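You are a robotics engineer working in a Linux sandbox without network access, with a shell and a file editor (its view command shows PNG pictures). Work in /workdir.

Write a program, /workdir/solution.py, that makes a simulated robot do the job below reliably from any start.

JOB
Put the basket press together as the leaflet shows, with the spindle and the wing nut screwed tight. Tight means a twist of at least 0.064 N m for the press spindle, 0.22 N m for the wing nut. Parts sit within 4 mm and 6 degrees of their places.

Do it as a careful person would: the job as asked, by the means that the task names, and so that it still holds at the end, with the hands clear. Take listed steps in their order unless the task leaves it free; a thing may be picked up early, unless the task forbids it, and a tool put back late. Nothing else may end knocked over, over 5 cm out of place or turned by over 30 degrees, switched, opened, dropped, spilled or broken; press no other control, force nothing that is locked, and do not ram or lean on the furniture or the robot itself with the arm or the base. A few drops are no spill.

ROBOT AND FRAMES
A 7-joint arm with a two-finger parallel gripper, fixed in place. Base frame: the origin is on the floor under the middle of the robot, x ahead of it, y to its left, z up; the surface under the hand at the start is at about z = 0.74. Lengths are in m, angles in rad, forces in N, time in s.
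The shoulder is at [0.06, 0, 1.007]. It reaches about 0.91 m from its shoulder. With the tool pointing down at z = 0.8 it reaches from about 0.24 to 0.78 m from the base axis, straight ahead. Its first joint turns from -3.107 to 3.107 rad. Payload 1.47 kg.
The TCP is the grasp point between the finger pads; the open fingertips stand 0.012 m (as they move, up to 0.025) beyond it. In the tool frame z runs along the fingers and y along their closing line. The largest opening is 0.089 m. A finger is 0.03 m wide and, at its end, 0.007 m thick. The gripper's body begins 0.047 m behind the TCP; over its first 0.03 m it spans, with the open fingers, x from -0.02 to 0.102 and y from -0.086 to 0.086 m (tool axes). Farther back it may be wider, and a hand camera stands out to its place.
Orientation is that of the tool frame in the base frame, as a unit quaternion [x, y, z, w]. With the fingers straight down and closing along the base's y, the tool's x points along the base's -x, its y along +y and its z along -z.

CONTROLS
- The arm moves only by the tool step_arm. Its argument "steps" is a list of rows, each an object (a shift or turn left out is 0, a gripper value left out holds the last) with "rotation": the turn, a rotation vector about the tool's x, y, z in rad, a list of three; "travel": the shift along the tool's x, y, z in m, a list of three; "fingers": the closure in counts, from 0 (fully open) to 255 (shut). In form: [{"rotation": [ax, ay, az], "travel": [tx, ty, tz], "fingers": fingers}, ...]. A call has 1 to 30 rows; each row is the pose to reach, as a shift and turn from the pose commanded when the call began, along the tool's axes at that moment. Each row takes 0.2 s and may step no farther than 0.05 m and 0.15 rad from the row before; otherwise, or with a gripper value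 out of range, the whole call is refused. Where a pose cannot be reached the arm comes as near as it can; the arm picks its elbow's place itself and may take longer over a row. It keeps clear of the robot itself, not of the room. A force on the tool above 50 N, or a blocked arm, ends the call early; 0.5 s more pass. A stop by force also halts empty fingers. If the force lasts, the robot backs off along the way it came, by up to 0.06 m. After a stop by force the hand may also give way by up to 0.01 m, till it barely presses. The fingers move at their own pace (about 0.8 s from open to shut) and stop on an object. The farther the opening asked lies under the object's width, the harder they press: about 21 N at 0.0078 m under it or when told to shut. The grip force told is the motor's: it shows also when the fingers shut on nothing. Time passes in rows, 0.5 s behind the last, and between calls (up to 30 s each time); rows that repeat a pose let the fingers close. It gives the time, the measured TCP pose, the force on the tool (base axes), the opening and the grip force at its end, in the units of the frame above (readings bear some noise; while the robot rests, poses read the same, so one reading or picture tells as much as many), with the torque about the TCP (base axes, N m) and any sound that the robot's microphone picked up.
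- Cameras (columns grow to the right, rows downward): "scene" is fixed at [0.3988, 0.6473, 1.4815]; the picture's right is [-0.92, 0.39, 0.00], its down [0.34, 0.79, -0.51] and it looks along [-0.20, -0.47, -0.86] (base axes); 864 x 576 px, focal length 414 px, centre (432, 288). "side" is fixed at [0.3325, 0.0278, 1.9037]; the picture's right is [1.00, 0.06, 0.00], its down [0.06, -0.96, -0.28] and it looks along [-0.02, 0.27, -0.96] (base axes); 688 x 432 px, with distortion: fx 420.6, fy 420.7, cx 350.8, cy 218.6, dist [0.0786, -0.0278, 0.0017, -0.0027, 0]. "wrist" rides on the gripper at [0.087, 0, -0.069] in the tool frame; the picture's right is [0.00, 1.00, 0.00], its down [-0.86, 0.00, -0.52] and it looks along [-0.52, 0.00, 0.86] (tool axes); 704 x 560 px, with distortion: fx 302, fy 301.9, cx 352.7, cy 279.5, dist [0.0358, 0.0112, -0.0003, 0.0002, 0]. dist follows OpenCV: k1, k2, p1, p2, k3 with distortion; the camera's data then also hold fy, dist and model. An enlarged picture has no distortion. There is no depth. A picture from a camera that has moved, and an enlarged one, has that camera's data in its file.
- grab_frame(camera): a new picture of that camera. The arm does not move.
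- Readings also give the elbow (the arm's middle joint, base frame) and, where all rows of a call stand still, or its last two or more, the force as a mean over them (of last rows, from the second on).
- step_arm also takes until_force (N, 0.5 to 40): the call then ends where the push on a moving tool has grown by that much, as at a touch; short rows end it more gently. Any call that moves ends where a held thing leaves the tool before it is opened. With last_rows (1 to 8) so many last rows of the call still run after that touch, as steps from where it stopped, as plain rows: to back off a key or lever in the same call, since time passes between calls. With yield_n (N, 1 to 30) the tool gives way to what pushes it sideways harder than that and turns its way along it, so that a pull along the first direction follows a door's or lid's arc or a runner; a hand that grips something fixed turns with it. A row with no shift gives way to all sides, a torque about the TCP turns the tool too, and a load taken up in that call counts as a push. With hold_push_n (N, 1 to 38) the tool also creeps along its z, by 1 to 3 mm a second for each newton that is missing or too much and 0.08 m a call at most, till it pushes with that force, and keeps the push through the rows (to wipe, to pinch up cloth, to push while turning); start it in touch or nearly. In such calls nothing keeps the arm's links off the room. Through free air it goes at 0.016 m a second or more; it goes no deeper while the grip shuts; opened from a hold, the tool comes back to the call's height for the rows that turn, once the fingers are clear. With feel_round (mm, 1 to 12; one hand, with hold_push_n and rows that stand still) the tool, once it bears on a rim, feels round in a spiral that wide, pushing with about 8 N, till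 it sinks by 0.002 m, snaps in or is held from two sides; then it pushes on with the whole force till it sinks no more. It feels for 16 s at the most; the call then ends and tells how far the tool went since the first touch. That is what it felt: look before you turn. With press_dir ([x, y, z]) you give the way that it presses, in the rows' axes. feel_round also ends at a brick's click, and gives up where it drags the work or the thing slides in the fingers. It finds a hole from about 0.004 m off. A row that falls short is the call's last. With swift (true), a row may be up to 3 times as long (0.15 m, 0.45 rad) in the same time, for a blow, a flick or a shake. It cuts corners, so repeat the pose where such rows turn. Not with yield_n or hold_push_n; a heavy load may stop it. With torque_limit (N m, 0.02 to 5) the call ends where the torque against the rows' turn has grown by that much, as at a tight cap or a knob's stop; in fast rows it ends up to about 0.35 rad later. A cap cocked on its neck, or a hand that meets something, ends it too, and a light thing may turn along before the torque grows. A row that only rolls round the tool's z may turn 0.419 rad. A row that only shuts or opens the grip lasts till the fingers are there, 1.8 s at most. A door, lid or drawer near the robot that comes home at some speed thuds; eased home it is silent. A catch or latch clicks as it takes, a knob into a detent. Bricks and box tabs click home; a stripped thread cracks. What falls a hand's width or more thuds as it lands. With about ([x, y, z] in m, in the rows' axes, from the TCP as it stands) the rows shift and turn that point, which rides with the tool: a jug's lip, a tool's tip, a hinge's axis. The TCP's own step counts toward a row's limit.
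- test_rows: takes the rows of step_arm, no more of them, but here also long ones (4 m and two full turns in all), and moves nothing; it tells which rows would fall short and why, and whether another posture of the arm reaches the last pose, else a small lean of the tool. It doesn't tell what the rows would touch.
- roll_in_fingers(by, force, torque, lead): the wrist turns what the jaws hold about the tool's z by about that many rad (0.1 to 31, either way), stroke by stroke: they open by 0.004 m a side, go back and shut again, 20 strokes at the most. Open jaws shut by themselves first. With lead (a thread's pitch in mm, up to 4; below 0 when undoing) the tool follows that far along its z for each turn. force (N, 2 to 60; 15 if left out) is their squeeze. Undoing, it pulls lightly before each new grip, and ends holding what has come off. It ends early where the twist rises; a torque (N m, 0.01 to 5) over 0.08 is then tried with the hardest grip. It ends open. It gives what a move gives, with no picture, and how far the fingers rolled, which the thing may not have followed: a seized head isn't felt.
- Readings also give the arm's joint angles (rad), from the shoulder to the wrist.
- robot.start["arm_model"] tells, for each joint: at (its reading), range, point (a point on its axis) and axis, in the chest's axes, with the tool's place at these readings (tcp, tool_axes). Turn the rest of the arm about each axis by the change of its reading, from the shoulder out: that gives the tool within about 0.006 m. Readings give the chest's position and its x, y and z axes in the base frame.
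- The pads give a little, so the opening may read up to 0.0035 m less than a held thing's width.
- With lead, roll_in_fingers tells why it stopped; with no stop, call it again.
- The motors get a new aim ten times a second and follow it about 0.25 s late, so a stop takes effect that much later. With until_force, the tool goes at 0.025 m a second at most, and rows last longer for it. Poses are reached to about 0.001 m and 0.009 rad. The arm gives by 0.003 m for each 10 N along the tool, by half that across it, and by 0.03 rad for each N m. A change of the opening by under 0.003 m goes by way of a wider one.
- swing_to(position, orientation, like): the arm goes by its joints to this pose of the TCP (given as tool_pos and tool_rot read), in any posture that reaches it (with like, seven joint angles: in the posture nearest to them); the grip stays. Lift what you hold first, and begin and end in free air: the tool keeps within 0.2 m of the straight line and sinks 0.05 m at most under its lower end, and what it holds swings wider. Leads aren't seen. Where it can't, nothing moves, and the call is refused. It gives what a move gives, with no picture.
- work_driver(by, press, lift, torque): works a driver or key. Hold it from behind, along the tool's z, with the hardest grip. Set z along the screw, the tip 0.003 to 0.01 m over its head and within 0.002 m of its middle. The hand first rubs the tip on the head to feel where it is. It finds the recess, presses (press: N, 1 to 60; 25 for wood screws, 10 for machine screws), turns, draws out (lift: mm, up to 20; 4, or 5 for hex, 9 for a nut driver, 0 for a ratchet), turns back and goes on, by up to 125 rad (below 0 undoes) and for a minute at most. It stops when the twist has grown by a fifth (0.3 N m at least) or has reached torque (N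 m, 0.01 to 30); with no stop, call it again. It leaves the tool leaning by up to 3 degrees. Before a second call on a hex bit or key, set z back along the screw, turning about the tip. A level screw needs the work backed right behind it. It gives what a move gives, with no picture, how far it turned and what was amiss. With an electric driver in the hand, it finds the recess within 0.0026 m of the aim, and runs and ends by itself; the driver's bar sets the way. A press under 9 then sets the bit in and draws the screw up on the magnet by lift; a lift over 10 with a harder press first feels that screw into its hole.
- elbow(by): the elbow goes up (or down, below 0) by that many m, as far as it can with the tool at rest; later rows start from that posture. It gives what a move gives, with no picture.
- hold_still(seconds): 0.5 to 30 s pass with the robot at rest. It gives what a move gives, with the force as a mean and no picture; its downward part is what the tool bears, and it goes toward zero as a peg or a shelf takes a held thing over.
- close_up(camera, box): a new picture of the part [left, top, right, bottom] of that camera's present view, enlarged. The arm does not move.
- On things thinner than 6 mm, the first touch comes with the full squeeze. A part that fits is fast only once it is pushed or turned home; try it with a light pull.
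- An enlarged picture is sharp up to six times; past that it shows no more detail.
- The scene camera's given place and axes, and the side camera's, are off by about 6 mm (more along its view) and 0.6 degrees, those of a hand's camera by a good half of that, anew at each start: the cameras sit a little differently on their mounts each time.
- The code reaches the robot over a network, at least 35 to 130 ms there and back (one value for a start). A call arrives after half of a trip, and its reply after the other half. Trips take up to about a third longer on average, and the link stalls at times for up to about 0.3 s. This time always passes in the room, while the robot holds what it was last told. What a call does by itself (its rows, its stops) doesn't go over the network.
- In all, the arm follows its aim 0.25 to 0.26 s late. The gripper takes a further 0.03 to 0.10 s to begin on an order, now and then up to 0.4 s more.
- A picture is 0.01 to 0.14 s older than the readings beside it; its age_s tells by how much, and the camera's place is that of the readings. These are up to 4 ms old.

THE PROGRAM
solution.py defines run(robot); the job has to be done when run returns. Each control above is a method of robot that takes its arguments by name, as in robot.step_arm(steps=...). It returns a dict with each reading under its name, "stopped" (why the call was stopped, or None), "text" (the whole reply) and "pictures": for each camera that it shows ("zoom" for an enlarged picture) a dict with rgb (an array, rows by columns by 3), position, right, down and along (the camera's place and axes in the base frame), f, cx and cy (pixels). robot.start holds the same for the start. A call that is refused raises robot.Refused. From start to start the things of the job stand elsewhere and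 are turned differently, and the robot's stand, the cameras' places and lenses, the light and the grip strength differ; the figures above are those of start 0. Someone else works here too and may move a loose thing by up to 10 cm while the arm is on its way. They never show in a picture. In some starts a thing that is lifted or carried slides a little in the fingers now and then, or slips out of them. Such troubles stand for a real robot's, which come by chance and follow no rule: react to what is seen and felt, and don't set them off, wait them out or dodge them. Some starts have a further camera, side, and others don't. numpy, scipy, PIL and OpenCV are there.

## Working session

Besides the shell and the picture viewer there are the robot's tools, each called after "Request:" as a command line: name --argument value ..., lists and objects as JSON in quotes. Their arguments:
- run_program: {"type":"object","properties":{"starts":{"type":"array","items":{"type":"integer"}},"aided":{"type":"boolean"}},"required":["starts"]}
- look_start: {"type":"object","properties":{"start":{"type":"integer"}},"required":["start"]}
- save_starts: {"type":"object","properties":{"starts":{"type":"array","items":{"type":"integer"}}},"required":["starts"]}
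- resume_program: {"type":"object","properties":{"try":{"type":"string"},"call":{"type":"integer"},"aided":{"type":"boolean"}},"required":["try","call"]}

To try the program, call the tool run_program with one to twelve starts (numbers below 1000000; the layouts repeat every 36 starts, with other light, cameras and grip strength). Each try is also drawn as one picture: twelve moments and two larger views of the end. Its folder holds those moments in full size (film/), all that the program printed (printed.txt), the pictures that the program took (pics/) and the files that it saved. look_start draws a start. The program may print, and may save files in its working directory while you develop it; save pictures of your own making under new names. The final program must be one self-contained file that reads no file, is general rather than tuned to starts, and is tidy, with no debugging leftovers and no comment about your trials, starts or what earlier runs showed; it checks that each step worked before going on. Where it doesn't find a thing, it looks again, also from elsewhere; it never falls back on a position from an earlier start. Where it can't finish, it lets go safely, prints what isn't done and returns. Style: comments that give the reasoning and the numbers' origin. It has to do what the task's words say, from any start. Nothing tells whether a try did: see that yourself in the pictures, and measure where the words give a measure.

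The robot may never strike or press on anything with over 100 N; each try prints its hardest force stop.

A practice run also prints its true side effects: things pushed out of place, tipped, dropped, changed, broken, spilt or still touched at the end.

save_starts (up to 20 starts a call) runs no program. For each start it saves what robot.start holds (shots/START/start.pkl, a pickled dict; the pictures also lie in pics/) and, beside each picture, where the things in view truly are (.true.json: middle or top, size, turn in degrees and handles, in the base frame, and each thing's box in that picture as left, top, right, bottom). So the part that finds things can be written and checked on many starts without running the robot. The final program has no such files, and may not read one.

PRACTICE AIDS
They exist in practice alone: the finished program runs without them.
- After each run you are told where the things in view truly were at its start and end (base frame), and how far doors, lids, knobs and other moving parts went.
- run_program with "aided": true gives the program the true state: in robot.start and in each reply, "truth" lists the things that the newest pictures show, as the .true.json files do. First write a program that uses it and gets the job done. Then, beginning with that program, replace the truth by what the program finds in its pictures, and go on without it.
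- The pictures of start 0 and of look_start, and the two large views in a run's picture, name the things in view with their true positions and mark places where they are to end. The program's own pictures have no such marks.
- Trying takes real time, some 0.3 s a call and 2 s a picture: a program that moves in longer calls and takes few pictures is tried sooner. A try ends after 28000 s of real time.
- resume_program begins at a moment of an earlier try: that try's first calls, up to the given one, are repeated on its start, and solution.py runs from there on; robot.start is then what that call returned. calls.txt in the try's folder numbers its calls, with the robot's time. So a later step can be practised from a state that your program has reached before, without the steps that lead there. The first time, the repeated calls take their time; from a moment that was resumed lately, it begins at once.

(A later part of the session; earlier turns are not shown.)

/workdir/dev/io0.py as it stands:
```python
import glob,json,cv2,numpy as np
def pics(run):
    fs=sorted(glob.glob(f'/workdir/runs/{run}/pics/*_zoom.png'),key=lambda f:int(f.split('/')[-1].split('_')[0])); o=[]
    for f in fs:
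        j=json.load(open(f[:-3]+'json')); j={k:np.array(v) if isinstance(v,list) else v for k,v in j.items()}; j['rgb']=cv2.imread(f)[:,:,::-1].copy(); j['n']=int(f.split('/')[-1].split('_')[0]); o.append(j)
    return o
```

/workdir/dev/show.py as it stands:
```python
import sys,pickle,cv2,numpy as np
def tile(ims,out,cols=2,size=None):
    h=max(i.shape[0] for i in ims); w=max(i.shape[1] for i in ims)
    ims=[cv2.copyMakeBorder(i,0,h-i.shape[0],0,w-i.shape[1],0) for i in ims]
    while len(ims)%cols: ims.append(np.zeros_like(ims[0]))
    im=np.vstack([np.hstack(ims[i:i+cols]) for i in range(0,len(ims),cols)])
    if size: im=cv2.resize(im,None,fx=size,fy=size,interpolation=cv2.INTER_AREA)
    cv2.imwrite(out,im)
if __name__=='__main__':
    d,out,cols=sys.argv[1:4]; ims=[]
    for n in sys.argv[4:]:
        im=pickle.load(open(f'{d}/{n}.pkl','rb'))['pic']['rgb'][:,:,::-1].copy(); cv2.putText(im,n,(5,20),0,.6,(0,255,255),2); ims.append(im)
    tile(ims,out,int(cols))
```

```bash
cd /workdir && cat dev/src/50_arm.py dev/src/60_plan.py
```

```text
# ---------------------------------------------------------------------------
# Moving
# ---------------------------------------------------------------------------

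LEAST_SLACK = 0.008     # a fully stretched arm is clumsy
MOST_ROLL = 2.3         # of the hand against the arm: the last joint's 3.1 rad, less what the elbow's swing takes
MOST_LEAN = 1.1


class Mishap(Exception):
    """A step went wrong; it may be tried again."""


def eased(T, pivot):
    """T, or if the arm can't reach that, T leaning outward about pivot (tool frame) till it can."""
    frame = upright(apply(T, pivot), polar(T[:3, 3])[1])
    for _ in range(100):
        if slack(T) >= LEAST_SLACK:
            break
        T = nudged(T, np.r_[0, 0, 0, 0, -0.008, 0], frame)
    return T


def straight(A, B):
    """Poses close together on the straight way from A to B."""
    step = np.r_[(inverse(A) @ B)[:3, 3], rotvec(inverse(A) @ B)]
    count = int(max(length(step[:3]) / 0.001, length(step[3:]) / 0.01)) + 1
    return [nudged(A, step * k / count, A) for k in range(1, count + 1)]


def swung(corners, pitch):
    """Poses about pitch apart on the way through these corners that the arm's joints like best."""
    path = [corners[0]]
    for a, b in zip(*(map(to_joint_like, some) for some in (corners, corners[1:]))):
        count = int(max(length((b - a)[:3] * [1, max(a[0], b[0]), 1]), 0.25 * length((b - a)[3:])) / pitch) + 1
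        path += [from_joint_like(c) for c in np.linspace(a, b, count + 1)[1:]]
    return path


class Arm:
    def __init__(self, robot):
        self.robot = robot
        self.error = np.zeros(6)       # how the camera sits on its mount
        self.bias = np.zeros(3)        # of the pose readings against the camera's place, by which all is measured
        self.pivot = np.zeros(3)       # the foot of what is held, in the tool frame
        self.read(robot.start)

    def read(self, reply):
        self.reply, self.width = reply, reply['gripper_width']
        self.told = pose(reply['tool_pos'], Rotation.from_quat(reply['tool_rot']).as_matrix())

    def call(self, control, **arguments):
        """Use a control that gives readings. Tells why the call was stopped, if it was."""
        try:
            self.read(getattr(self.robot, control)(**arguments))
        except self.robot.Refused as refusal:
            raise Mishap(str(refusal)) from refusal
        return self.reply.get('stopped')

    @property
    def pose(self):
        return shifted(self.told, self.bias)

    def step(self, rows, **how):
        """Rows as poses in the tool frame."""
        steps = [dict(travel=row[:3, 3].tolist(), rotation=rotvec(row).tolist()) for row in rows]
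        return self.call('step_arm', steps=steps, **how)

    def follow(self, path, pace=0.045, **how):
        """Go along a path of close poses, in rows as long as pace and the robot allow."""
        while path:
            path, rows = straight(self.pose, path[0]) + path[1:], [self.pose]
            while path and len(rows) <= 30:
                T = path.pop(0)
                if not path or not close(rows[-1], path[0], pace, 0.135):
                    rows.append(T)
            if self.step([inverse(rows[0]) @ T for T in rows[1:]], **how):
                return self.reply['stopped']
            if not close(rows[-1], self.pose, 0.015, 0.08):
                return 'the arm fell short'
        return None

    def line(self, *corners, pace=0.02, **how):
        path = [T for A, B in zip((self.pose, *corners), corners) for T in straight(A, B)]
        return self.follow([eased(T, self.pivot) for T in path], pace, **how)

    def lift(self, by, **how):
        return self.line(shifted(self.pose, by * UP), **how)

    def settle(self, T):
        """A move ends 1 to 3 mm off; go after what is left."""
        for _ in range(3):
            left = inverse(self.pose) @ eased(T, self.pivot)
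            if length(apply(left, self.pivot) - self.pivot) < 0.0005 and length(rotvec(left)) < 0.006:
                break
            self.line(T)

    def roll(self, angle, lead=0.0, pace=0.41, **how):
        """Turn about the tool's own z, which may go 0.419 rad a row, and advance by lead for each turn."""
        angles = np.linspace(0, angle, int(abs(angle) / pace) + 2)[1:]
        return self.step([upright(lead * one / (2 * PI) * UP, one) for one in angles], **how)

    def unwind(self):
        """Turn the last joint back to the middle of its range."""
        return self.roll(-self.reply['joint angles'][6])

    def press(self, force, **how):
        """Push straight down with this force for a second."""
        return self.step([np.eye(4)] * 5, hold_push_n=force, press_dir=(-self.pose[2, :3]).tolist(), **how)

    def fingers(self, width):
        counts = int(round(255 * (1 - np.clip(width / OPEN, 0, 1))))
        self.call('step_arm', steps=[dict(fingers=counts)])

    def raise_elbow(self):
        """The arm lets its elbow drift aside, which uses up the wrist's roll and brings the forearm low."""
        if forearm_line(self.pose)[-1, 2] - self.reply['elbow'][2] > 0.025:
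            self.call('elbow', by=0.3)

    def look(self, points=None):
        """A picture of the wrist camera, enlarged round these points, or whole."""
        low, high = np.zeros(2), np.array(PICTURE, float)
        if points is not None:
            local = apply(inverse(self.pose @ MOUNT), points)
            pixels = np.clip(local[:, :2] / np.maximum(local[:, 2:], 0.02) * FOCUS + high / 2, low, high)
            size = high * np.clip(((np.ptp(pixels, axis=0) + 60) / high).max(), 0.4, 1)
            low = np.clip((pixels.min(0) + pixels.max(0) - size) / 2, 0, high - size)
            high = low + size
        reply = self.robot.close_up(camera='wrist', box=[int(edge) for edge in (*low, *high)])
        view = View(reply['pictures']['zoom'], self.width, self.error)
        self.bias = view.tool[:3, 3] - self.told[:3, 3]
        return view


# ---------------------------------------------------------------------------
# Choosing grips and ways
# ---------------------------------------------------------------------------

# seat: the tool in the part's frame; width: of the part there; opening: of the jaws beforehand;
# skew: by so much the part will turn as the jaws close; cost: how much worse it is than the part's best grips.
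Grip = collections.namedtuple('Grip', 'seat width opening skew cost', defaults=[0.0, 0.0])
# seat: the part in the frame of base (None: the table); depth: from so far above its seat something guides it;
# short: it may be let go so far above its seat, and slides down the rest.
Goal = collections.namedtuple('Goal', 'base seat depth short', defaults=[0.0, 0.0])

LET_GO = 0.007      # by so much the jaws open to let go: more than the pads' give, less than the staves' spacing

ALL_ROUND = np.arange(24) * PI / 12
TILTS = np.radians([0, 4, 8, 14, 20, 28, 36, 44, 52, 60])


def grips_at(xy, yaws, width, floor, tilts=(*TILTS, *-TILTS[1:6]), play=0.009, cost=0.0):
    """Grips with the pads on the part at xy, and the fingers' lowest corner at floor above its underside.

    The pads are set by a point 11 mm behind the fingertips, so that a leaning hand too has the part
    well within them. play is the room on each side before they close.
    """
    grips = []
    for yaw, tilt in itertools.product(yaws, tilts):
        T = hand_pose((*xy, floor + 0.011 * np.cos(tilt) + 0.015 * abs(np.sin(tilt))), yaw, tilt)
        grips.append(Grip(T @ pose((0.011 - fingertip(width)) * UP), width, width + 2 * play, cost=cost))
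    return grips


def wall_grips(radius, width, floor):
    """Grips across a round wall; its curve adds to the width that flat pads meet."""
    return [grip for angle in ALL_ROUND for grip in grips_at(
        radius * level(angle)[:2], [angle - PI / 2, angle + PI / 2], width + 0.015 ** 2 / (2 * radius), floor)]


# Each part is taken as low as the fingers may go, both where it stands and where it belongs.
GRIPS = {
    DISC: grips_at((0, 0), ALL_ROUND, 0.028, 0.005),
    # Low down, the fingers' links pass a neighbour only if they are set off from it; between two they must stay above.
    STAVE: [grip for x, floor, cost in ((0.004, 0.048, 0), (-0.004, 0.048, 0), (0, 0.069, 0.4))
            for grip in grips_at((x, 0), [0, PI], 0.012, floor, cost=cost)],
    HOOP: [grip for ear in (-1, 1) for grip in grips_at((ear * 0.0865, 0), [0, PI], 0.014, 0.002)],
    FOLLOWER: grips_at((0, 0), ALL_ROUND, 0.042, 0.054),
    SPINDLE: grips_at((0, 0), ALL_ROUND, 0.016, 0.14),
    BLOCK: grips_at((0, 0), ALL_ROUND, 0.052, 0.003),
    WASHER: grips_at((0, 0), ALL_ROUND, 0.038, 0.002),
    NUT: grips_at((0, 0), [0, PI], 0.030, 0.005),
}
# Good enough to bring a far part nearer, though not to fit it.
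FETCHING = {
    HOOP: wall_grips(0.0667, 0.003, 0.002),
    NUT: [grip._replace(opening=OPEN, skew=skew, cost=0.1 * abs(skew))
          for grip in GRIPS[NUT] for skew in (-0.9, -0.6, -0.3, 0.3, 0.6, 0.9)],
}


def pose_of(goal):
    return goal.seat if goal.base is None else goal.base.pose @ goal.seat


def strain(T, rise):
    """How ill it suits the arm to work at T and up to rise above it; infinite if it can't."""
    lean, roll = PI - lean_of(T), abs(roll_of(T))
    spare = min(slack(T), slack(shifted(T, rise * UP)))
    if spare < LEAST_SLACK or roll > MOST_ROLL or lean > MOST_LEAN or polar(wrist_of(T))[0] < 0.12:
        return np.inf
    return lean + 0.03 * roll ** 2 + 0.1 * ramp(-spare, -0.025, -LEAST_SLACK)


def clearances(bench, kit, hand, T):
    """How far the hand at T and the forearm keep from the kit, and from other things."""
    hand, forearm = hand.at(T), forearm_line(T)
    return (min(kit.gap(hand), kit.distance(forearm).min() - 0.06, forearm[:, 2].min() - TABLE - 0.055),
            min(bench.room_at(hand.skin).min(), bench.room_at(forearm).min() - 0.06))


def way_to(bench, kit, hand, pivot, start, end):
    """Corners of a way up, across and down: the lowest on which all keeps well clear, if need be nearer the robot."""
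    best, most = None, -np.inf
    lowest = max(start[2, 3], end[2, 3])
    # No way can keep farther from other things than its ends do.
    allowed = np.array([0, max(0, 0.035 - min(clearances(bench, kit, hand, T)[1] for T in (start, end)))])
    for top, inward in itertools.product(lowest + np.arange(0, max(0.01, 1.2 - lowest), 0.025), (0, 0.06, 0.13)):
        a, b = (to_joint_like(shifted(T, (top - T[2, 3]) * UP)) for T in (start, end))
        corners = [a + share * (b - a) for share in (0, 0.15, 0.85, 1)]
        for corner in corners[1:3]:
            corner[0] = min(corner[0], max(0.4, corner[0] - inward))
        corners = [from_joint_like(corner) for corner in corners]
        clear = np.inf
        for T in swung(corners, 0.025):
            T = eased(T, pivot)
            clear = min(clear, *(allowed + clearances(bench, kit, hand, T)), apply(T, hand.skin)[:, 2].min() - TABLE)
            if clear < most + 0.003:
                break
        else:
            best, most = corners, clear
        if most > 0.018:
            break
    return [start, *best, end]


def free_spots(bench, thing, keep_off=None):
    """Goals on bare table, as far from all else and as easy to reach as may be."""
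    kit, body = bench.solids(thing), 0.7 * thing.shape.radius      # ears and wings can be turned to where there is room
    cells = np.stack(np.meshgrid(MAP_X[::5], MAP_Y[::5], [TABLE], indexing='ij'), -1)[bench.table > body + 0.025, 0]
    reach = length(cells[:, :2] - SHOULDER[:2])
    room = np.minimum(kit.distance(cells + 0.01 * UP), bench.room_at(cells)) - body
    score = np.minimum(room, 0.1) - 0.5 * np.maximum(reach - 0.6, 0)
    usable = (reach > 0.33) & (reach < 0.74) & (room > 0.012)
    if keep_off:
        usable &= length(cells - keep_off.pose[:3, 3]) > 0.25       # so far back even a leaning hand passes above
    spots = []
    while len(spots) < 6 and usable.any():
        spots.append(cells[np.where(usable, score, -np.inf).argmax()])
        usable &= length(cells - spots[-1]) > 0.05
    seats = [upright(spot, yaw) for spot in spots for yaw in ALL_ROUND[::2]]
    return [Goal(None, seat) for seat in seats if kit.gap(thing.shape.solids.at(seat)) > 0.008]


class Plan:
    """Chooses how to move a part, as things stand or as if some were not there."""

    def __init__(self, bench, thing, *absent):
        self.bench, self.thing, self.kit = bench, thing, bench.solids(thing, *absent)
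        self.known = {}

    def once(self, function, T, *more):
        key = (function, np.round(T, 4).tobytes(), *more)
            self.known[key] = function(T, *more)

    def crowding(self, T, width):
        """How tight it is for the hand to come down to T; infinite if it would touch the kit or the table.

        Other things are known only roughly, so they make a pose dear but never rule it out.
        """
        if HAND.at(T).skin[:, 2].min() < TABLE + 0.008:
            return np.inf
        hand = HAND + finger_solids(round(width, 3))
        gap, room = np.min([clearances(self.bench, self.kit, hand, shifted(T, rise * UP))
                            for rise in (0, 0.015, 0.04, 0.08)], 0)
        return np.inf if gap < 0.001 else 0.6 * ramp(-gap, -0.012, 0) ** 2 + 3 * ramp(-room, -0.03, 0.03) ** 2

    def best(self, start, grips, goals, suits=lambda goal: True):
        """The grip and the goal that suit the arm best, or None if none will do. Without a start, the part is held."""
        options, places = [], [shifted(pose_of(goal), goal.short * UP) for goal in goals]
        for grip in grips:
            take = start and pose_of(start) @ spin(grip.skew) @ grip.seat
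            first = strain(take, start.depth) + grip.cost if start else 0
            if first < np.inf:
                options += [(first + self.once(strain, place @ grip.seat, goal.depth - goal.short), grip, take, k)
                            for k, (goal, place) in enumerate(zip(goals, places))]
        best, least, suited = None, np.inf, functools.lru_cache(None)(lambda k: suits(goals[k]))
        for cost, grip, take, k in sorted(options, key=lambda option: option[0]):
            if cost >= least:
                break
            if start:
                cost += self.once(self.crowding, take, grip.opening)
            if cost < least:
                cost += self.once(self.crowding, places[k] @ grip.seat, grip.width + LET_GO)
            if cost < least and suited(k):
                best, least = (grip, goals[k]), cost
        return best

    def stopovers(self):
        """Places where the part can be set down, to take it anew."""
        bench, shape = self.bench, self.thing.shape
        if shape is SPINDLE:
            return [Goal(bench.stand, upright(STAND_FLOOR * UP, yaw), STAND_TOP - STAND_FLOOR) for yaw in ALL_ROUND]
        if shape is not STAVE:
            return free_spots(bench, self.thing)
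        holes = [upright((*hole, RACK_FLOOR), yaw) for hole in RACK_HOLES for yaw in (0, PI)]
        return [Goal(bench.rack, hole, RACK_TOP - RACK_FLOOR) for hole in holes
                if all(apart(hole, other.seat) > 0.01 for other in bench.within(bench.rack))]

    def first_leg(self, goals):
        """A grip and one of these goals; or, where no grip serves both ends, a place on the way to change it."""
        thing, grips = self.thing, GRIPS[self.thing.shape]
        start = Goal(thing.base, thing.seat, thing.depth)
        return self.best(start, grips, goals) or self.best(
            start, grips + FETCHING.get(thing.shape, []), self.stopovers(), lambda stop: self.best(stop, grips, goals))
```

```bash
cd /workdir && cat dev/src/70_job.py
```

```text
# ---------------------------------------------------------------------------
# Handling a part
# ---------------------------------------------------------------------------

SAG = 0.015        # room under a carried part, should it slide in the fingers


class GiveUp(Exception):
    """The job can't be finished."""


def expect(stopped):
    if stopped:
        raise Mishap(stopped.split(';')[0])


class Worker:
    """The arm at the bench: it finds, takes, carries and sets down."""

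    def __init__(self, robot):
        self.arm, self.bench = Arm(robot), Bench()
        self.held = self.grip = None
        self.spare = []                # where the held part was meant to go, if not to its place in the press
        self.tries = 0                 # at setting the held part down

    # ----- getting about -----

    def travel(self, T):
        """Through free air to T."""
        arm, hand = self.arm, HAND + finger_solids(round(self.arm.width, 3))
        if self.held:
            hand += self.held.shape.solids.at(self.held.seat) + self.held.shape.solids.at(
                inverse(arm.pose) @ shifted(self.held.pose, -SAG * UP))
        corners = [arm.pose, T]
        if self.bench.room is not None:
            corners = way_to(self.bench, self.bench.solids(*filter(None, [self.held])), hand, arm.pivot, arm.pose, T)
        log('way', round(max(T[2, 3] for T in corners), 3)) if self.held else None  #dev
        expect(arm.follow([eased(one, arm.pivot) for one in swung(corners, 0.004)]))

    def view_from(self, point, roll, tilt, distance):
        """A picture with this point in its middle."""
        bench, T = self.bench, hand_pose(point, polar(point)[1] + roll, tilt)
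        for farther in np.arange(0, 0.2, 0.02):
            T = shifted(T, point - apply(T @ MOUNT, (distance + farther) * UP))
            if bench.room is None or min(clearances(bench, bench.solids(), HAND + finger_solids(OPEN), T)) > 0.02:
                break
        self.travel(T)
        return self.arm.look(apply(pose(point), 0.1 * DRUM * [1.3, 1.3, 0.3]))

    def overview(self, distance, heading, z=1.24):
        """A picture straight down from high above everything."""
        self.travel(hand_pose(cartesian(distance, heading, z - 0.1), heading, 0.52))
        return self.arm.look()

    def look_at(self, *things):
        """A picture from where the hand is, enlarged round these things."""
        return self.arm.look(np.vstack([thing.shape.solids.at(thing.pose).skin for thing in things if thing]))

    # ----- keeping track -----

    def track(self, thing, view):
        """Bring the pose of a thing on the table up to date. Tells whether the view shows it."""
        T, support = self.bench.fit(thing, thing.pose, [view], 0.005)
        log('track', thing.name, support, 1000 * (T - thing.pose)[:2, 3], wrap(yaw_of(T) - yaw_of(thing.pose)))  #dev
        # What a thing holds hides much of it; then it is enough that the rest is where it was.
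        seen = support > SURE or support > 0.7 * SURE and close(T, thing.pose, 0.002, 0.02)
        if seen:
            thing.put(T)
        return seen

    def search_for(self, thing):
        """Look for a thing that isn't where it was: from above that place, then from farther round."""
        distance, heading = polar(thing.pose[:3, 3])
        views = []
        for nearer, aside in [(0, 0), (0.1, 0.3), (0.1, -0.3), (0.25, 0.7), (0.25, -0.7)]:
            views.append(self.overview(np.clip(distance - nearer, 0.35, 0.66), heading + aside))
            if self.bench.spot(thing, views[-2:]):
                log('found', thing.name, thing.pose[:3, 3])  #dev
                return True
        return False

    def find(self, thing):
        if not self.search_for(thing):
            raise GiveUp(f'the {thing.name} is nowhere to be seen')

    def in_hand(self, view):
        """Bring the seat of the held part up to date. Tells whether the view shows it."""
        thing = self.held
        T, support = self.bench.fit_held(thing, view)
        d = inverse(view.tool) @ T @ inverse(thing.seat)  #dev
        log('in hand', thing.name, support, 1000 * d[:3, 3], np.degrees(rotvec(d)), 1000 * self.arm.width)  #dev
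        if support > SURE:
            thing.put(inverse(view.tool) @ T, self.arm)
            self.arm.pivot = thing.seat[:3, 3]
        return support > SURE

    def measure(self, thing, view, turns=0.0):
        """Where this view shows a part that was set down, and its support."""
        self.track(thing.base or thing, view)
        T, support = self.bench.fit_seated(thing, [view], turns)
        log('measure', thing.name, support, 1000 * (T - thing.pose)[:3, 3], np.degrees(rotvec(T @ inverse(thing.pose))))  #dev
        return T, support

    def seated(self, thing):
        """Whether a part sits where it was put, by less than the task allows. If not, find out where it is."""
        for roll in (None, 1.0, -1.0):
            middle = apply(thing.pose, thing.shape.height / 2 * UP)
            T, support = self.measure(thing, self.view_from(middle, roll, 0.1, 0.26) if roll
                                      else self.look_at(thing, thing.base))
            if support > 0.9 * SURE and close(T, thing.pose, 0.0035, 0.08):
                return True
            log('NOT SEATED')  #dev
            if support > SURE and roll:
                thing.put(T if thing.base is None else inverse(thing.base.pose) @ T, thing.base, thing.depth)
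                return False
        # It was felt to go home; so unless it shows elsewhere, it is there and hard to see.
        return not self.search_for(thing)

    # ----- taking -----

    def passing(self, thing, grip):
        """From how far above this grip the fingers pass the part's top."""
        tips = finger_solids(round(grip.opening, 3)).at(spin(grip.skew) @ grip.seat).at(thing.pose).skin[:, 2].min()
        return thing.shape.solids.at(thing.pose).skin[:, 2].max() + 0.006 - tips

    def take(self, thing, grip):
        """Go to a part, see that it is still there, and grip it."""
        arm, whole, planned = self.arm, thing.base or thing, thing.pose
        T = planned @ spin(grip.skew) @ grip.seat
        arm.fingers(grip.opening)
        self.travel(shifted(T, max(0.07, self.passing(thing, grip) + 0.03) * UP))
        if not self.track(whole, arm.look()):
            self.find(whole)
        elif apart(planned, thing.pose) < 0.008:
            return self.grasp(thing, grip)
        raise Mishap(f'the {whole.name} has moved')

    def grasp(self, thing, grip):
        arm, T = self.arm, thing.pose @ spin(grip.skew) @ grip.seat
        expect(arm.line(shifted(T, self.passing(thing, grip) * UP), T, until_force=6))
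        arm.settle(T)
        arm.fingers(grip.width - 0.012)        # 8 mm under the width gives the full squeeze
        log('gripped', 1000 * arm.width, 1000 * (arm.pose - T)[:3, 3], arm.reply['wrist_force'], arm.reply['grip_force'])  #dev
        if not -0.0035 < arm.width - grip.width < 0.002:
            arm.fingers(grip.opening)
            raise Mishap(f'the fingers missed the {thing.name}')

    def pick(self, thing, grip, goal):
        arm, depth = self.arm, thing.depth
        log('take', thing.name, thing.pose[:3, 3], 'pick', to_joint_like(thing.pose @ spin(grip.skew) @ grip.seat), 'place', to_joint_like(pose_of(goal) @ grip.seat), goal.base and goal.base.name)  #dev
        self.take(thing, grip)
        seat = inverse(arm.pose) @ thing.pose @ spin(grip.skew)
        seat[1, 3] = inverse(grip.seat)[1, 3]          # the jaws have centred it
        thing.put(seat, arm)
        self.held, self.grip, self.tries, arm.pivot = thing, grip, 0, seat[:3, 3]
        self.spare = [goal] * (goal.base is not self.bench.pan)
        expect(arm.lift(depth + 0.012, pace=0.008))

    def pick_for(self, thing, goals):
        """Pick a part up for one of these goals; or, if other parts stand in the hand's way, one of those."""
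        bench = self.bench
        loose = sorted((other for other in bench.things if other.base is None and other.shape in GRIPS
                        and other is not thing), key=lambda other: apart(other.pose, thing.pose))
        for count in range(len(loose[:3]) + 1):
            leg = Plan(bench, thing, *loose[:count]).first_leg(goals)
            if leg and count:
                other = loose[count - 1]
                leg = Plan(bench, other).first_leg(free_spots(bench, other, keep_off=thing))
            if leg:
                return self.pick(other if count else thing, *leg)
        raise GiveUp(f"the {thing.name} stands where the hand can't take it")

    # ----- setting down -----

    def top_of(self, base):
        return max(thing.shape.solids.at(thing.pose).skin[:, 2].max() for thing in [base, *self.bench.within(base)])

    def hold_at(self, goal, rise):
        """The tool's pose that has the held part so far above its goal."""
        return shifted(pose_of(goal), rise * UP) @ inverse(self.held.seat)

    def goal_for(self, goals):
        """The best of these goals for the part as it sits in the fingers, or else a place to change the grip."""
        plan, grips = Plan(self.bench, self.held), [self.grip._replace(seat=inverse(self.held.seat), skew=0.0)]
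        leg = (plan.best(None, grips, goals) or plan.best(None, grips, self.spare)
               or plan.best(None, grips, plan.stopovers()))
        if not leg:
            raise GiveUp(f"the {self.held.name} sits in the fingers so that it can't be set down")
        return leg[1]

    def aim(self, goals):
        """Bring the held part over one of these goals, and see both in one picture."""
        for _ in range(5):
            goal = self.goal_for(goals)
            base, planned = goal.base, self.hold_at(goal, 0)
            top = TABLE + 0.02 if base is None else self.top_of(base)
            self.travel(self.hold_at(goal, top + 0.02 + SAG - pose_of(goal)[2, 3]))
            view = self.look_at(self.held, base)
            if not self.in_hand(view):
                raise Mishap(f"the {self.held.name} doesn't sit in the fingers as it was taken")
            if base and not self.track(base, view):
                self.find(base)
            elif close(planned, self.hold_at(goal, 0), 0.006, 0.05):
                return goal
        raise Mishap(f"the {self.held.name} and its place don't keep still")

    def above(self, goal):
        """How far the held part is above the height at which it may be let go."""
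        return self.held.pose[2, 3] - pose_of(goal)[2, 3] - goal.short

    def lower(self, goal, feel):
        """Set the held part into its seat; with feel, it is moved about on the rim till it sinks in."""
        arm = self.arm
        mouth = self.hold_at(goal, goal.depth + 0.004)
        expect(arm.line(mouth, until_force=6))
        arm.settle(mouth)
        mark('mouth', self, goal)  #dev
        stopped = arm.line(self.hold_at(goal, goal.short - 0.002), pace=0.004, until_force=5)
        log('lowered', bool(stopped), 1000 * self.above(goal), 1000 * (self.held.pose - pose_of(goal))[:2, 3], arm.reply['wrist_force'])  #dev
        for _ in range(8):
            if self.dropped():
                raise Mishap(f'the {self.held.name} has left the fingers')
            left = self.above(goal)
            if left < 0.003 or goal.short and left < 0.02:
                return
            # It binds, as the hand is stiff and a little off. Let the hand give way sideways, or open the way by feel.
            arm.press(8, **(dict(feel_round=4) if feel else dict(yield_n=2)))
            log('pushed', arm.reply['stopped'], 1000 * self.above(goal), 1000 * (self.held.pose - pose_of(goal))[:2, 3], arm.reply['wrist_force'])  #dev
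            if left - self.above(goal) < 0.002:
                break
        # It may be down all the same, having slid in the fingers; a picture will tell once it is let go.
        self.in_hand(arm.look())
        if self.above(goal) > 0.006:
            raise Mishap(f"the {self.held.name} doesn't go down")

    def let_go(self, goal):
        self.arm.fingers(self.grip.width + LET_GO)
        self.held.put(goal.seat, goal.base, goal.depth)
        self.held, self.arm.pivot = None, np.zeros(3)

    def withdraw(self, thing, by=0.03):
        """Up, till the fingertips are so far above this thing."""
        tips = finger_solids(round(self.arm.width, 3)).at(self.arm.pose).skin[:, 2].min()
        expect(self.arm.lift(max(0.005, self.top_of(thing) + by - tips), pace=0.012))

    def set_down(self, goals):
        """Put the held part in one of these goals, or else aside. Tells whether it is now in the press."""
        thing = self.held
        self.tries += 1
        goal = self.aim(goals if self.tries <= 3 else [])
        self.lower(goal, feel=self.tries == 3)
        self.let_go(goal)
        self.withdraw(thing)
        seated = self.seated(thing)
        self.arm.raise_elbow()
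        return seated and goal.base is self.bench.pan

    def fit(self, thing, goals):
        """Bring a part to one of these goals, or at least a stage nearer. Tells whether it is there."""
        if not self.held:
            self.pick_for(thing, goals)
        return self.set_down(goals if self.held is thing else [])

    # ----- mishaps -----

    def dropped(self):
        """Whether the jaws have shut as far as they were told to, so that nothing is between them."""
        return self.held and self.arm.width < max(0, self.grip.width - 0.012) + 0.0015

    def recover(self):
        """After a mishap, get the hand clear and find out how things stand."""
        arm, lost = self.arm, self.dropped() and self.held
        mark('mishap', self)  #dev
        self.arm.robot.grab_frame(camera='scene')  #dev
        arm.look()  #dev
        if lost:
            lost.put(upright((*lost.pose[:2, 3], TABLE), yaw_of(lost.pose)))
            self.held, arm.pivot = None, np.zeros(3)
        elif not self.held and arm.reply['grip_force'] > 3:
            arm.fingers(arm.width + LET_GO)
        arm.lift(0.03, pace=0.008)
        arm.raise_elbow()
        if lost:
            self.find(lost)

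    def persist(self, name, step):
        """Repeat a step till it tells that it is done."""
        shaken = False
        for _ in range(14):
            try:
                if shaken:
                    self.recover()
                    shaken = False
                mark('step ' + name, self) if self.bench.room is not None else None  #dev
                if step():
                    return
            except Mishap as mishap:
                print(f'{name}: {mishap}')
                log('MISHAP', name, mishap, 1000 * self.arm.width, self.arm.pose[:3, 3], self.arm.reply['wrist_force'])  #dev
                shaken = True
        raise GiveUp(f'too many mishaps with {name}')

    def leave(self):
        """Put down what is held, in a free place if that can be done and else where the hand is, and get clear."""
        arm = self.arm
        for _ in range(2):
            with contextlib.suppress(GiveUp, Mishap):
                if self.held and not self.dropped():
                    self.set_down([])
        with contextlib.suppress(Mishap):
            if self.held and not self.dropped():
                arm.lift(TABLE - arm.pose[2, 3], until_force=4)
            arm.fingers(arm.width + 2 * LET_GO)
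            arm.lift(0.1, pace=0.012)
```

```bash
cd /workdir && cat dev/src/80_press.py; cat dev/devtail.py dev/build.py dev/lib.py
```

```text
# ---------------------------------------------------------------------------
# The leaflet's steps. Each tells whether it is done, and is called again till it is.
# ---------------------------------------------------------------------------

HUB_TOP = FLOOR + DISC.height + FOLLOWER.height
SPINDLE_TOP = SPINDLE_HOME + SPINDLE_LENGTH
NUT_HOME = HUB_TOP + 2 * BLOCK.height + WASHER.height
# Some 40 to 50 % more than the task asks for, since a twist is read with a noise of 0.02 N m.
SPINDLE_TWIST, NUT_TWIST = 0.1, 0.31


class Job(Worker):
    def __init__(self, robot):
        super().__init__(robot)
        self.fitted = []               # the parts of the steps that are done

    def survey(self):
        arm, bench = self.arm, self.bench
        # The wrist may begin turned far round: unwind it high above the table.
        expect(arm.lift(max(0.01, 1.15 - arm.pose[2, 3])))
        expect(arm.unwind())
        arm.raise_elbow()

        views, first = [], polar(arm.pose[:3, 3])[1]
        for heading in (first, 0.4, -0.4, 1.2, -1.2):
            views.append(self.overview(0.42, heading, 1.27))
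            bench.tint = np.median(views[-1].image[:300, :, 1:], (0, 1))
            if bench.spot(bench.pan, views[-1:]):
                break
        else:
            raise GiveUp('the pan is nowhere to be seen')
        centre, heading = bench.pan.pose[:3, 3] + FLOOR * UP, polar(bench.pan.pose[:3, 3])[1]
        views += [self.overview(0.5, heading + 0.7), self.overview(0.56, heading), self.overview(0.58, heading - 0.55)]
        views += [self.view_from(centre, roll, 0.0, 0.46) for roll in (-1.6, 1.6)]
        self.calibrate(views)

        for distance, aside in [(0.4, -0.9), (0.4, 1.0), (0.68, 0.45), (0.68, -0.35), (0.3, 0.0), (None, None)]:
            missing = [thing for thing in bench.things if thing.base is None and not thing.known
                       and not bench.spot(thing, views)]
            if not missing:
                break
            if distance is None:
                raise GiveUp('not found: ' + ', '.join(thing.name for thing in missing))
            views.append(self.overview(distance, heading + aside))
        bench.map_room(views)
        # Now that it is known where the hand may go, views from as near as the work will be.
        self.calibrate(views + [self.view_from(centre, roll, 0.3, 0.31) for roll in (2.2, 0.0)])
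        return True

    def calibrate(self, views):
        self.bench.take_tint(views)
        error = self.bench.calibrate(views)
        if error is None:
            raise Mishap("the pictures of the pan don't agree")
        self.arm.error = error

    def draw_pan_near(self):
        """The parts go in from straight above, which the arm can do up to 0.635 m from its first axis.

        A pan that stands farther off is drawn in by its ring of sockets, with the fingers as a hook.
        """
        arm, bench, pan = self.arm, self.bench, self.bench.pan
        distance, heading = polar(pan.pose[:3, 3])
        if distance < 0.635:
            return True
        others = bench.solids(pan)
        aside = max((0, 0.2, -0.2, 0.4, -0.4), key=lambda aside: others.gap(
            PAN.solids.at(shifted(pan.pose, (0.625 - distance) / np.cos(aside) * level(heading + aside))), 0.015))
        opening, play = 0.03, 0.034            # fingers so far open meet the ring so far from its middle
        back = -level(heading + aside)
        inside = hand_pose(apply(pan.pose, (FLOOR + 0.005 + fingertip(opening)) * UP), heading + aside)
        arm.fingers(opening)
        self.travel(shifted(inside, 0.1 * UP))
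        if self.track(pan, arm.look()):
            expect(arm.line(inside, until_force=6))
            stopped = arm.line(shifted(inside, (play + (distance - 0.622) / np.cos(aside)) * back), pace=0.004, until_force=30)
            log('dragged', stopped, arm.reply['wrist_force'])  #dev
            pan.put(shifted(pan.pose, max(0, (arm.pose - inside)[:3, 3] @ back - play) * back))
            arm.line(shifted(arm.pose, -0.012 * back))
            self.withdraw(pan)
        self.find(pan)
        return False

    def stack(self, thing, z, top, short=0.0):
        """Put a round part on the press's axis, with its underside at z; from top on down it is guided."""
        return self.fit(thing, [Goal(self.bench.pan, upright(z * UP, yaw), top - z, short) for yaw in ALL_ROUND])

    def next_of(self, things):
        """Of these like parts, the one to go on with: that in the hand or in work, else the nearest."""
        left = [thing for thing in things if thing not in self.fitted]
        return min(left, key=lambda thing: (thing is not self.held, thing.base is not self.bench.pan,
                                            polar(thing.pose[:3, 3])[0]))

    def fit_disc(self):
        return self.stack(self.bench.disc, FLOOR, SOCKET_TOP)

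    def fit_stave(self):
        """From the far side round to the near one, so that only the last has to go in between two."""
        bench, stave = self.bench, self.next_of(self.bench.staves)
        sockets = [socket_pose(k) for k in range(12)
                   if all(apart(socket_pose(k), other.seat) > 0.01 for other in self.fitted)]
        socket = max(sockets, key=lambda seat: polar(apply(bench.pan.pose, seat[:3, 3]))[0])
        return self.fit(stave, [Goal(bench.pan, socket @ spin(yaw), SOCKET_TOP - FLOOR) for yaw in (0, PI)])

    def fit_hoop(self):
        """It rests on the staves' shoulders, with its ears square to the spout."""
        seats = [upright((FLOOR + STAVE_SHOULDER) * UP, yaw) for yaw in (PI / 2, -PI / 2)]
        return self.fit(self.bench.hoop, [Goal(self.bench.pan, seat, STAVE_TOP - STAVE_SHOULDER) for seat in seats])

    def fit_follower(self):
        return self.stack(self.bench.follower, FLOOR + DISC.height, FLOOR + STAVE_TOP)

    def fit_spindle(self):
        return self.stack(self.bench.spindle, SPINDLE_LOOSE, HUB_TOP)

    def screw_spindle(self):
        arm, pan, spindle = self.arm, self.bench.pan, self.bench.spindle
        here = Goal(pan, spindle.seat)
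        leg = Plan(self.bench, spindle).best(here, grips_at((0, 0), ALL_ROUND, 0.016, 0.14, [0.0]), [here])
        if not leg:
            raise GiveUp("the hand can't get at the spindle from straight above")
        self.take(spindle, leg[0])
        start = arm.pose[2, 3]
        arm.call('roll_in_fingers', by=31, force=15, torque=SPINDLE_TWIST, lead=1000 * PITCH)
        tight = 'torque asked' in arm.reply['text']
        log('rolled', 1000 * (arm.pose[2, 3] - start), arm.reply['text'].split('chest axes')[-1][50:].replace('\n', ' '), arm.reply['stopped'])  #dev
        sunk = max(SPINDLE_HOME, spindle.seat[2, 3] + arm.pose[2, 3] - start)
        spindle.put(pose((SPINDLE_HOME if tight else sunk) * UP), pan)
        self.withdraw(spindle)
        expect(arm.unwind())
        return self.seated(spindle) and tight

    def fit_lower_block(self):
        """The spindle's top would meet the palm, so this block slides down its last 16 mm by itself."""
        return self.stack(self.next_of(self.bench.blocks), HUB_TOP, SPINDLE_TOP, 0.016)

    def fit_upper_block(self):
        return self.stack(self.next_of(self.bench.blocks), HUB_TOP + BLOCK.height, SPINDLE_TOP)

    def fit_washer(self):
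        return self.stack(self.bench.washer, HUB_TOP + 2 * BLOCK.height, SPINDLE_TOP)

    def fit_nut(self):
        return self.stack(self.bench.nut, NUT_LOOSE, SPINDLE_TOP)

    def screw_nut(self):
        """By half turns, from a quarter turn to one side of the arm to as much to the other."""
        arm, pan, nut = self.arm, self.bench.pan, self.bench.nut
        grips = grips_at((0, 0), [0, PI], 0.030, 0.005, [0.0], play=0.01)
        snug = tight = False
        for _ in range(30):
            grip = min(grips, key=lambda grip: abs(wrap(roll_of(nut.pose @ grip.seat) - 0.9)))
            T = shifted(nut.pose @ grip.seat, (self.passing(nut, grip) + 0.004) * UP)
            if apart(T, arm.pose) > 0.005 or lean_of(arm.pose) < PI - 0.05:
                arm.fingers(grip.opening)
                self.travel(T)
            expect(arm.roll(roll_of(arm.pose) - roll_of(T)))
            T, support = self.measure(nut, self.look_at(nut, pan), turns=0.7)
            if support > SURE:
                nut.put(upright((T[2, 3] - TABLE) * UP, yaw_of(T) - yaw_of(pan.pose)), pan)
            if tight:
                return nut.seat[2, 3] < NUT_HOME + 0.003
            self.grasp(nut, grip)
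            start = roll_of(arm.pose)
            if snug:
                tight = self.tighten(NUT_TWIST)
            else:
                snug = bool(arm.roll(start + PI / 2, PITCH, pace=0.14, torque_limit=0.5 * NUT_TWIST))
            turned = start - roll_of(arm.pose)
            log('stroke', snug, tight, turned, 1000 * nut.seat[2, 3], arm.reply['wrist_force'], arm.reply['moment'], 1000 * arm.width)  #dev
            nut.put(shifted(nut.seat @ spin(-turned), -PITCH * turned / (2 * PI) * UP), pan)
            arm.fingers(grip.opening)
            self.withdraw(nut, 0.01)
        raise GiveUp("the wing nut doesn't come tight")

    def tighten(self, twist):
        """Turn on in small steps till the hand, at rest, holds this twist. Tells whether it came to that."""
        arm = self.arm
        while roll_of(arm.pose) > -PI / 2:
            expect(arm.roll(0.07, PITCH, pace=0.04))
            log('twist', roll_of(arm.pose), arm.reply['moment'], arm.reply['wrist_force'], 1000 * arm.width)  #dev
            if arm.reply['moment'][2] > twist:
                for _ in range(3): arm.call('hold_still', seconds=0.5); log('held', arm.reply['moment'])  #dev
                return True
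        return False

    def inspect(self):
        """With the hand clear, see from two sides that all that shows of the press is still in place."""
        bench = self.bench
        centre = apply(bench.pan.pose, HUB_TOP * UP)
        self.withdraw(bench.nut)
        self.arm.fingers(OPEN)
        views = [self.view_from(centre, roll, 0.0, 0.3) for roll in (1.2, -1.2)]
        self.track(bench.pan, views[-1])
        for thing in bench.within(bench.pan):
            T, support = bench.fit_seated(thing, views)
            log('end', thing.name, support, 1000 * (T - thing.pose)[:3, 3], np.degrees(rotvec(T @ inverse(thing.pose))))  #dev
        return True

    def steps(self):
        return [('finding the parts', self.survey), ('the pan', self.draw_pan_near), ('the drain disc', self.fit_disc),
                *[(f'stave {k + 1}', self.fit_stave) for k in range(12)], ('the hoop', self.fit_hoop),
                ('the follower', self.fit_follower), ('the spindle', self.fit_spindle),
                ('tightening the spindle', self.screw_spindle), ('the lower block', self.fit_lower_block),
                ('the upper block', self.fit_upper_block), ('the washer', self.fit_washer),
                ('the wing nut', self.fit_nut), ('tightening the wing nut', self.screw_nut),
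                ('the last look', self.inspect)]

    def work(self):
        steps = self.steps()
        try:
            while steps:
                self.done = len(self.steps()) - len(steps)  #dev
                if self.done < SKIP: steps.pop(0); continue  #dev
                self.persist(*steps[0])
                self.fitted = self.bench.within(self.bench.pan)
                steps.pop(0)
            print('The press is put together.')
        except GiveUp as reason:
            self.leave()
            print(f'Stopped: {reason}. Not done: ' + ', '.join(name for name, _ in steps) + '.')


def run(robot):
    robot = Counted(robot)  #dev
    job = Job(robot)  #dev
    if resumed(job): return  #dev
    return job.work()  #dev
    Job(robot).work()


import pickle, base64, zlib, time
np.set_printoptions(precision=3, suppress=True, linewidth=200)
CALLS = [RESUME_CALL]
import sys
LOG = sys.stdout if 'pics' in globals() else open('log.txt', 'w')
class Counted:
    def __init__(s, robot): s._r = robot; s.start = robot.start; s.Refused = robot.Refused; Counted.last = robot.start
    def __getattr__(s, name):
        def call(**kw):
            r = getattr(s._r, name)(**kw); CALLS[0] += 1
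            if 'tool_pos' in r: Counted.last = r
            if 'fell short' in r['text'] or 'falls short' in r['text'] or 'ound' in r['text'].split('\n')[-1] or (r.get('stopped') and not ('until_force' in kw or 'torque_limit' in kw)): log('!!', name, [l for l in r['text'].split('\n') if not l.startswith(('t:', 'tool_', 'wrist_f', 'moment', 'grip', 'joint', 'elbow', 'chest'))])
            return r
        return call
def log(*a):
    print(f'[{CALLS[0]} {Counted.last["t"]:.0f}]', *[f'{x:.2f}' if isinstance(x, (float, np.floating)) else np.round(x, 3 if np.abs(x).max() < 3.2 else 1) if isinstance(x, (np.ndarray,)) else x for x in a], flush=True, file=LOG)
def ref(job, t): return None if t is None else 'arm' if t is job.arm else job.bench.things.index(t)
def deref(job, i): return None if i is None else job.arm if i == 'arm' else job.bench.things[i]
def mark(name, job, goal=None):
    b = job.bench
    st = dict(things=[(t.seat, ref(job, t.base), t.depth) for t in b.things], fitted=[ref(job, t) for t in job.fitted], tint=b.tint, table=b.table.astype('f2'), room=np.minimum(b.room, .12).astype('f2'), error=job.arm.error, bias=job.arm.bias,
              pivot=job.arm.pivot, held=ref(job, job.held), grip=job.grip and tuple(job.grip), goal=goal and (ref(job, goal.base), *goal[1:]), extra={k: getattr(job, k) for k in EXTRA if hasattr(job, k)})
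    open(f'state_{CALLS[0]}.z', 'wb').write(zlib.compress(pickle.dumps(st)))
    if name != 'mouth': log('==', name, 'q', np.array(Counted.last['joint angles']).round(1))
EXTRA = ['tries', 'done']
SKIP = 0
def load(job, blob):
    st = pickle.loads(zlib.decompress(blob)); b = job.bench
    for t, (seat, base, *d) in zip(b.things, st['things']): t.put(seat, deref(job, base), *(d or [t.depth if t.base is deref(job, base) else 0]))
    job.fitted = [deref(job, i) for i in st['fitted']] if 'fitted' in st else b.within(b.pan)
    b.tint, b.table, b.room = st['tint'], st['table'].astype(float), st['room'].astype(float)
    job.arm.error, job.arm.bias, job.arm.pivot = st['error'], st['bias'], st['pivot']
    job.held = deref(job, st['held']); job.grip = st['grip'] and Grip(*st['grip'])
    for k, v in st['extra'].items(): setattr(job, k, v)
    return st['goal'] and Goal(deref(job, st['goal'][0]), *st['goal'][1:])
def resumed(job):
    goal = load(job, base64.b64decode(RESUME)) if RESUME else None
    global SKIP
    SKIP = getattr(job, 'done', 0)
    if 'experiment' in globals():
        experiment(job, goal); return True
"""build.py final | dev [RUN CALL] [x=experiment.py]"""
import sys,glob,base64,re
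src=''.join(open(f).read() for f in sorted(glob.glob('/workdir/dev/src/*.py')))
a=[x for x in sys.argv[1:] if not x.startswith('x=')]; xs=[x[2:] for x in sys.argv if x.startswith('x=')]
if a[0]=='final': src=''.join(l for l in src.splitlines(True) if not l.rstrip().endswith('#dev'))
else:
    blob=base64.b64encode(open(f'/workdir/runs/{a[1]}/state_{a[2]}.z','rb').read()).decode() if len(a)>1 else ''
    src+=f'\nRESUME={blob!r}\nRESUME_CALL={a[2] if len(a)>1 else 0}\n'+open('/workdir/dev/devtail.py').read()+''.join(open('/workdir/dev/'+x).read() for x in xs)
compile(src,'solution.py','exec'); open('/workdir/solution.py','w').write(src); print(len(src.splitlines()),'lines')
import glob
for _f in sorted(glob.glob('/workdir/dev/src/*.py')): exec(compile(open(_f).read(),_f,'exec'))
from io0 import pics
from truth import truth
from show import tile
import pickle,time
np.set_printoptions(precision=4,suppress=True,linewidth=200)
def overlay(pic,view,items,scale=1.5,others=None,hand=False):
    im=cv2.resize(pic['rgb'][:,:,::-1],None,fx=scale,fy=scale,interpolation=cv2.INTER_CUBIC)
    if hand:
        c,_=cv2.findContours(cv2.resize(view.mask(view.hand,0).astype('u1'),im.shape[1::-1]),cv2.RETR_LIST,cv2.CHAIN_APPROX_NONE); cv2.drawContours(im,c,-1,(255,255,0),1)
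    for sh,T in items:
        e=seen_edges(sh,T,view,Solids() if others is None else others)
        if len(e):
            for u in (view.pixels(apply(T,e[:,:3]))+.5)*scale-.5: cv2.circle(im,tuple((u*16).round().astype(int)),18,(0,255,0),-1,16,4)
    return im
def pk(d,n): return pickle.load(open(f'/workdir/runs/{d}/{n}.pkl','rb'))
RESUME='';RESUME_CALL=0
exec(open('/workdir/dev/devtail.py').read())
class Fake:
    def __init__(s,T=None):
        T=hand_pose((.4,0,1.15),0) if T is None else T
        s.start=dict(tool_pos=T[:3,3],tool_rot=Rotation.from_matrix(T[:3,:3]).as_quat(),gripper_width=.089,t=0)
Counted.last={'t':0}
def state(run,call):
    job=Job(Fake()); goal=load(job,open(f'/workdir/runs/{run}/state_{call}.z','rb').read()); return job,goal
def by_call(run):
    calls=[int(l.split()[0]) for l in open(f'/workdir/runs/{run}/calls.txt') if 'close_up' in l]
    fs=sorted(glob.glob(f'/workdir/runs/{run}/pics/*_zoom.png'),key=lambda f:int(f.split('/')[-1].split('_')[0]))
    return dict(zip(calls,fs))
def pic(f):
    import json
    j=json.load(open(f[:-3]+'json')); j={k:np.array(v) if isinstance(v,list) else v for k,v in j.items()}; j['rgb']=cv2.imread(f)[:,:,::-1].copy(); return j
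def show(items,cols=3,sc=0.7):
    ims=[]
    for run,calls in items:
        m=by_call(run)
        for c in calls:
            im=cv2.imread(m[c]); cv2.putText(im,f'{run[4:]} {c}',(5,30),0,0.8,(0,255,255),2); ims.append(im)
    tile(ims,'/workdir/dev/a.jpg',cols,sc)
```

```bash
cd /workdir && ls runs | tail -40; nproc; free -g; grep -h ' end ' runs/018_start32/log.txt; cat dev/t13.py; cat dev/t14.py; cat dev/slides.py; cat dev/show.py
```

```text
013_start0
013_start1
013_start10
013_start19
013_start20
013_start27
013_start28
013_start29
013_start31
013_start32
013_start35
013_start9
014_start23
015_start23
016_start0
016_start23
016_start27
016_start32
017_start0
017_start1
017_start10
017_start19
017_start20
017_start24
017_start28
017_start29
017_start3
017_start32
018_start1
018_start10
018_start2
018_start28
018_start29
018_start3
018_start31
018_start32
018_start34
018_start35
018_start4
018_start9
2
               total        used        free      shared  buff/cache   available
Mem:               3           0           3           0           0           3
Swap:              0           0           0
[670 1137] end follower 0.72 [ 0.262 -0.385  0.024] [-0.072  0.237  0.003]
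[670 1137] end hoop 0.82 [-0.457 -0.734  0.093] [-0.029  0.057  0.089]
[670 1137] end drain disc 0.00 [0. 0. 0.] [0. 0. 0.]
[670 1137] end wing nut 0.81 [-0.034  0.341  0.484] [ 0.195 -0.526 -0.155]
[670 1137] end washer 0.82 [0.526 0.078 0.252] [0.202 0.031 0.002]
[670 1137] end block 0.62 [0.644 0.734 0.868] [-0.637 -0.504  0.024]
[670 1137] end block 0.54 [ 0.262  0.859 -0.127] [-0.153  0.207 -0.004]
[670 1137] end spindle 0.98 [-0.014  0.014 -0.794] [-0.081 -0.048 -0.   ]
[670 1137] end stave 0.39 [-0.543 -0.033  0.641] [-0.133  0.061  0.083]
[670 1137] end stave 0.72 [-0.081 -0.077 -0.176] [0.011 0.002 0.106]
[670 1137] end stave 0.62 [-0.122 -0.11   0.229] [-0.053 -0.187  0.013]
[670 1137] end stave 0.57 [ 0.097 -0.068  0.068] [-0.037 -0.033  0.306]
[670 1137] end stave 0.60 [-0.67   0.096 -0.224] [ 0.121 -0.019 -0.101]
[670 1137] end stave 0.55 [-0.425 -0.166  0.066] [-0.107  0.039  0.411]
[670 1137] end stave 0.49 [-0.33   0.433  0.98 ] [0.069 0.388 0.09 ]
[670 1137] end stave 0.54 [-0.032  0.221  0.071] [-0.093 -0.125 -0.163]
[670 1137] end stave 0.64 [-0.475  0.362 -0.23 ] [ 0.08  -0.148  0.033]
[670 1137] end stave 0.59 [-0.354  0.059 -0.036] [-0.015  0.116  0.424]
[670 1137] end stave 0.49 [-0.545  0.253  0.194] [0.149 0.105 0.066]
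[670 1137] end stave 0.52 [-0.487 -0.149  0.177] [ 0.088  0.153 -0.211]
from lib import *
job,_=state('018_start3',337); b=job.bench
ps={p['n']:p for p in pics('018_start3')}
seat0=inverse(job.grip.seat); print(seat0, job.held.seat)
ims=[]
for n in (365,368,370,386):
    v=View(ps[n],0.0162,job.arm.error)
    im=overlay(ps[n],v,[(SPINDLE,v.tool@seat0)],2.0); u=v.pixels(apply(v.tool@seat0,[[0,0,0.1]]))[0]*2
    ims.append(im[200:,int(u[0])-170:int(u[0])+170])
cv2.imwrite('a.jpg',np.hstack(ims))
from lib import *
job,goal=state('018_start35',299); b=job.bench; m=by_call('018_start35')
seat0=inverse(job.grip.seat); ims=[]
p=pic(m[293]); v=View(p,0.0142,job.arm.error)
for T in (v.tool@seat0, v.tool@job.held.seat):
    ims.append(overlay(p,v,[(HOOP,T)],1.6)[300:,200:950])
job.held.put(goal.seat,goal.base)
for c,w in ((303,0.021),(305,.021)):
    p=pic(m[c]); v=View(p,w,job.arm.error); job.track(b.pan,v)
    im=overlay(p,v,[(HOOP,b.hoop.pose)],1.6,b.solids(b.hoop)); ims.append(im[300:,200:950] if c==303 else im[150:746,200:950])
cv2.imwrite('a.jpg',np.vstack([np.hstack(ims[:2]),np.hstack(ims[2:])]))
import sys,glob,re,numpy as np
for d in sorted(glob.glob(f'/workdir/runs/{sys.argv[1]}_start*')):
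    o=[];low=[]
    for l in open(d+'/log.txt'):
        m=re.match(r'\[(\d+) (\d+)\] in hand (.*?) (-?\d\.\d\d) \[(.*?)\] \[(.*?)\] ([\d.]+)',l)
        if m:
            p=np.array(m[5].split(),float); r=np.array(m[6].split(),float)
            if abs(p[2])>2.5 or abs(r).max()>1.5 or float(m[4])<.6: o.append(f'{m[3][:5]}@{m[1]} s{m[4]} z{p[2]:.0f} r{r[1]:.0f} w{float(m[7]):.0f}')
        if 'NOT SEATED' in l: low.append('NOTSEATED '+prev[:90].strip())
        if '!!' in l: low.append(l[:170].strip())
        prev=l
    print(d.split('_')[-1],'; '.join(o)); [print('    ',x) for x in low[:6]]
import sys,pickle,cv2,numpy as np
def tile(ims,out,cols=2,size=None):
    h=max(i.shape[0] for i in ims); w=max(i.shape[1] for i in ims)
    ims=[cv2.copyMakeBorder(i,0,h-i.shape[0],0,w-i.shape[1],0) for i in ims]
    while len(ims)%cols: ims.append(np.zeros_like(ims[0]))
    im=np.vstack([np.hstack(ims[i:i+cols]) for i in range(0,len(ims),cols)])
    if size: im=cv2.resize(im,None,fx=size,fy=size,interpolation=cv2.INTER_AREA)
    cv2.imwrite(out,im)
if __name__=='__main__':
    d,out,cols=sys.argv[1:4]; ims=[]
    for n in sys.argv[4:]:
        im=pickle.load(open(f'{d}/{n}.pkl','rb'))['pic']['rgb'][:,:,::-1].copy(); cv2.putText(im,n,(5,20),0,.6,(0,255,255),2); ims.append(im)
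    tile(ims,out,int(cols))
```

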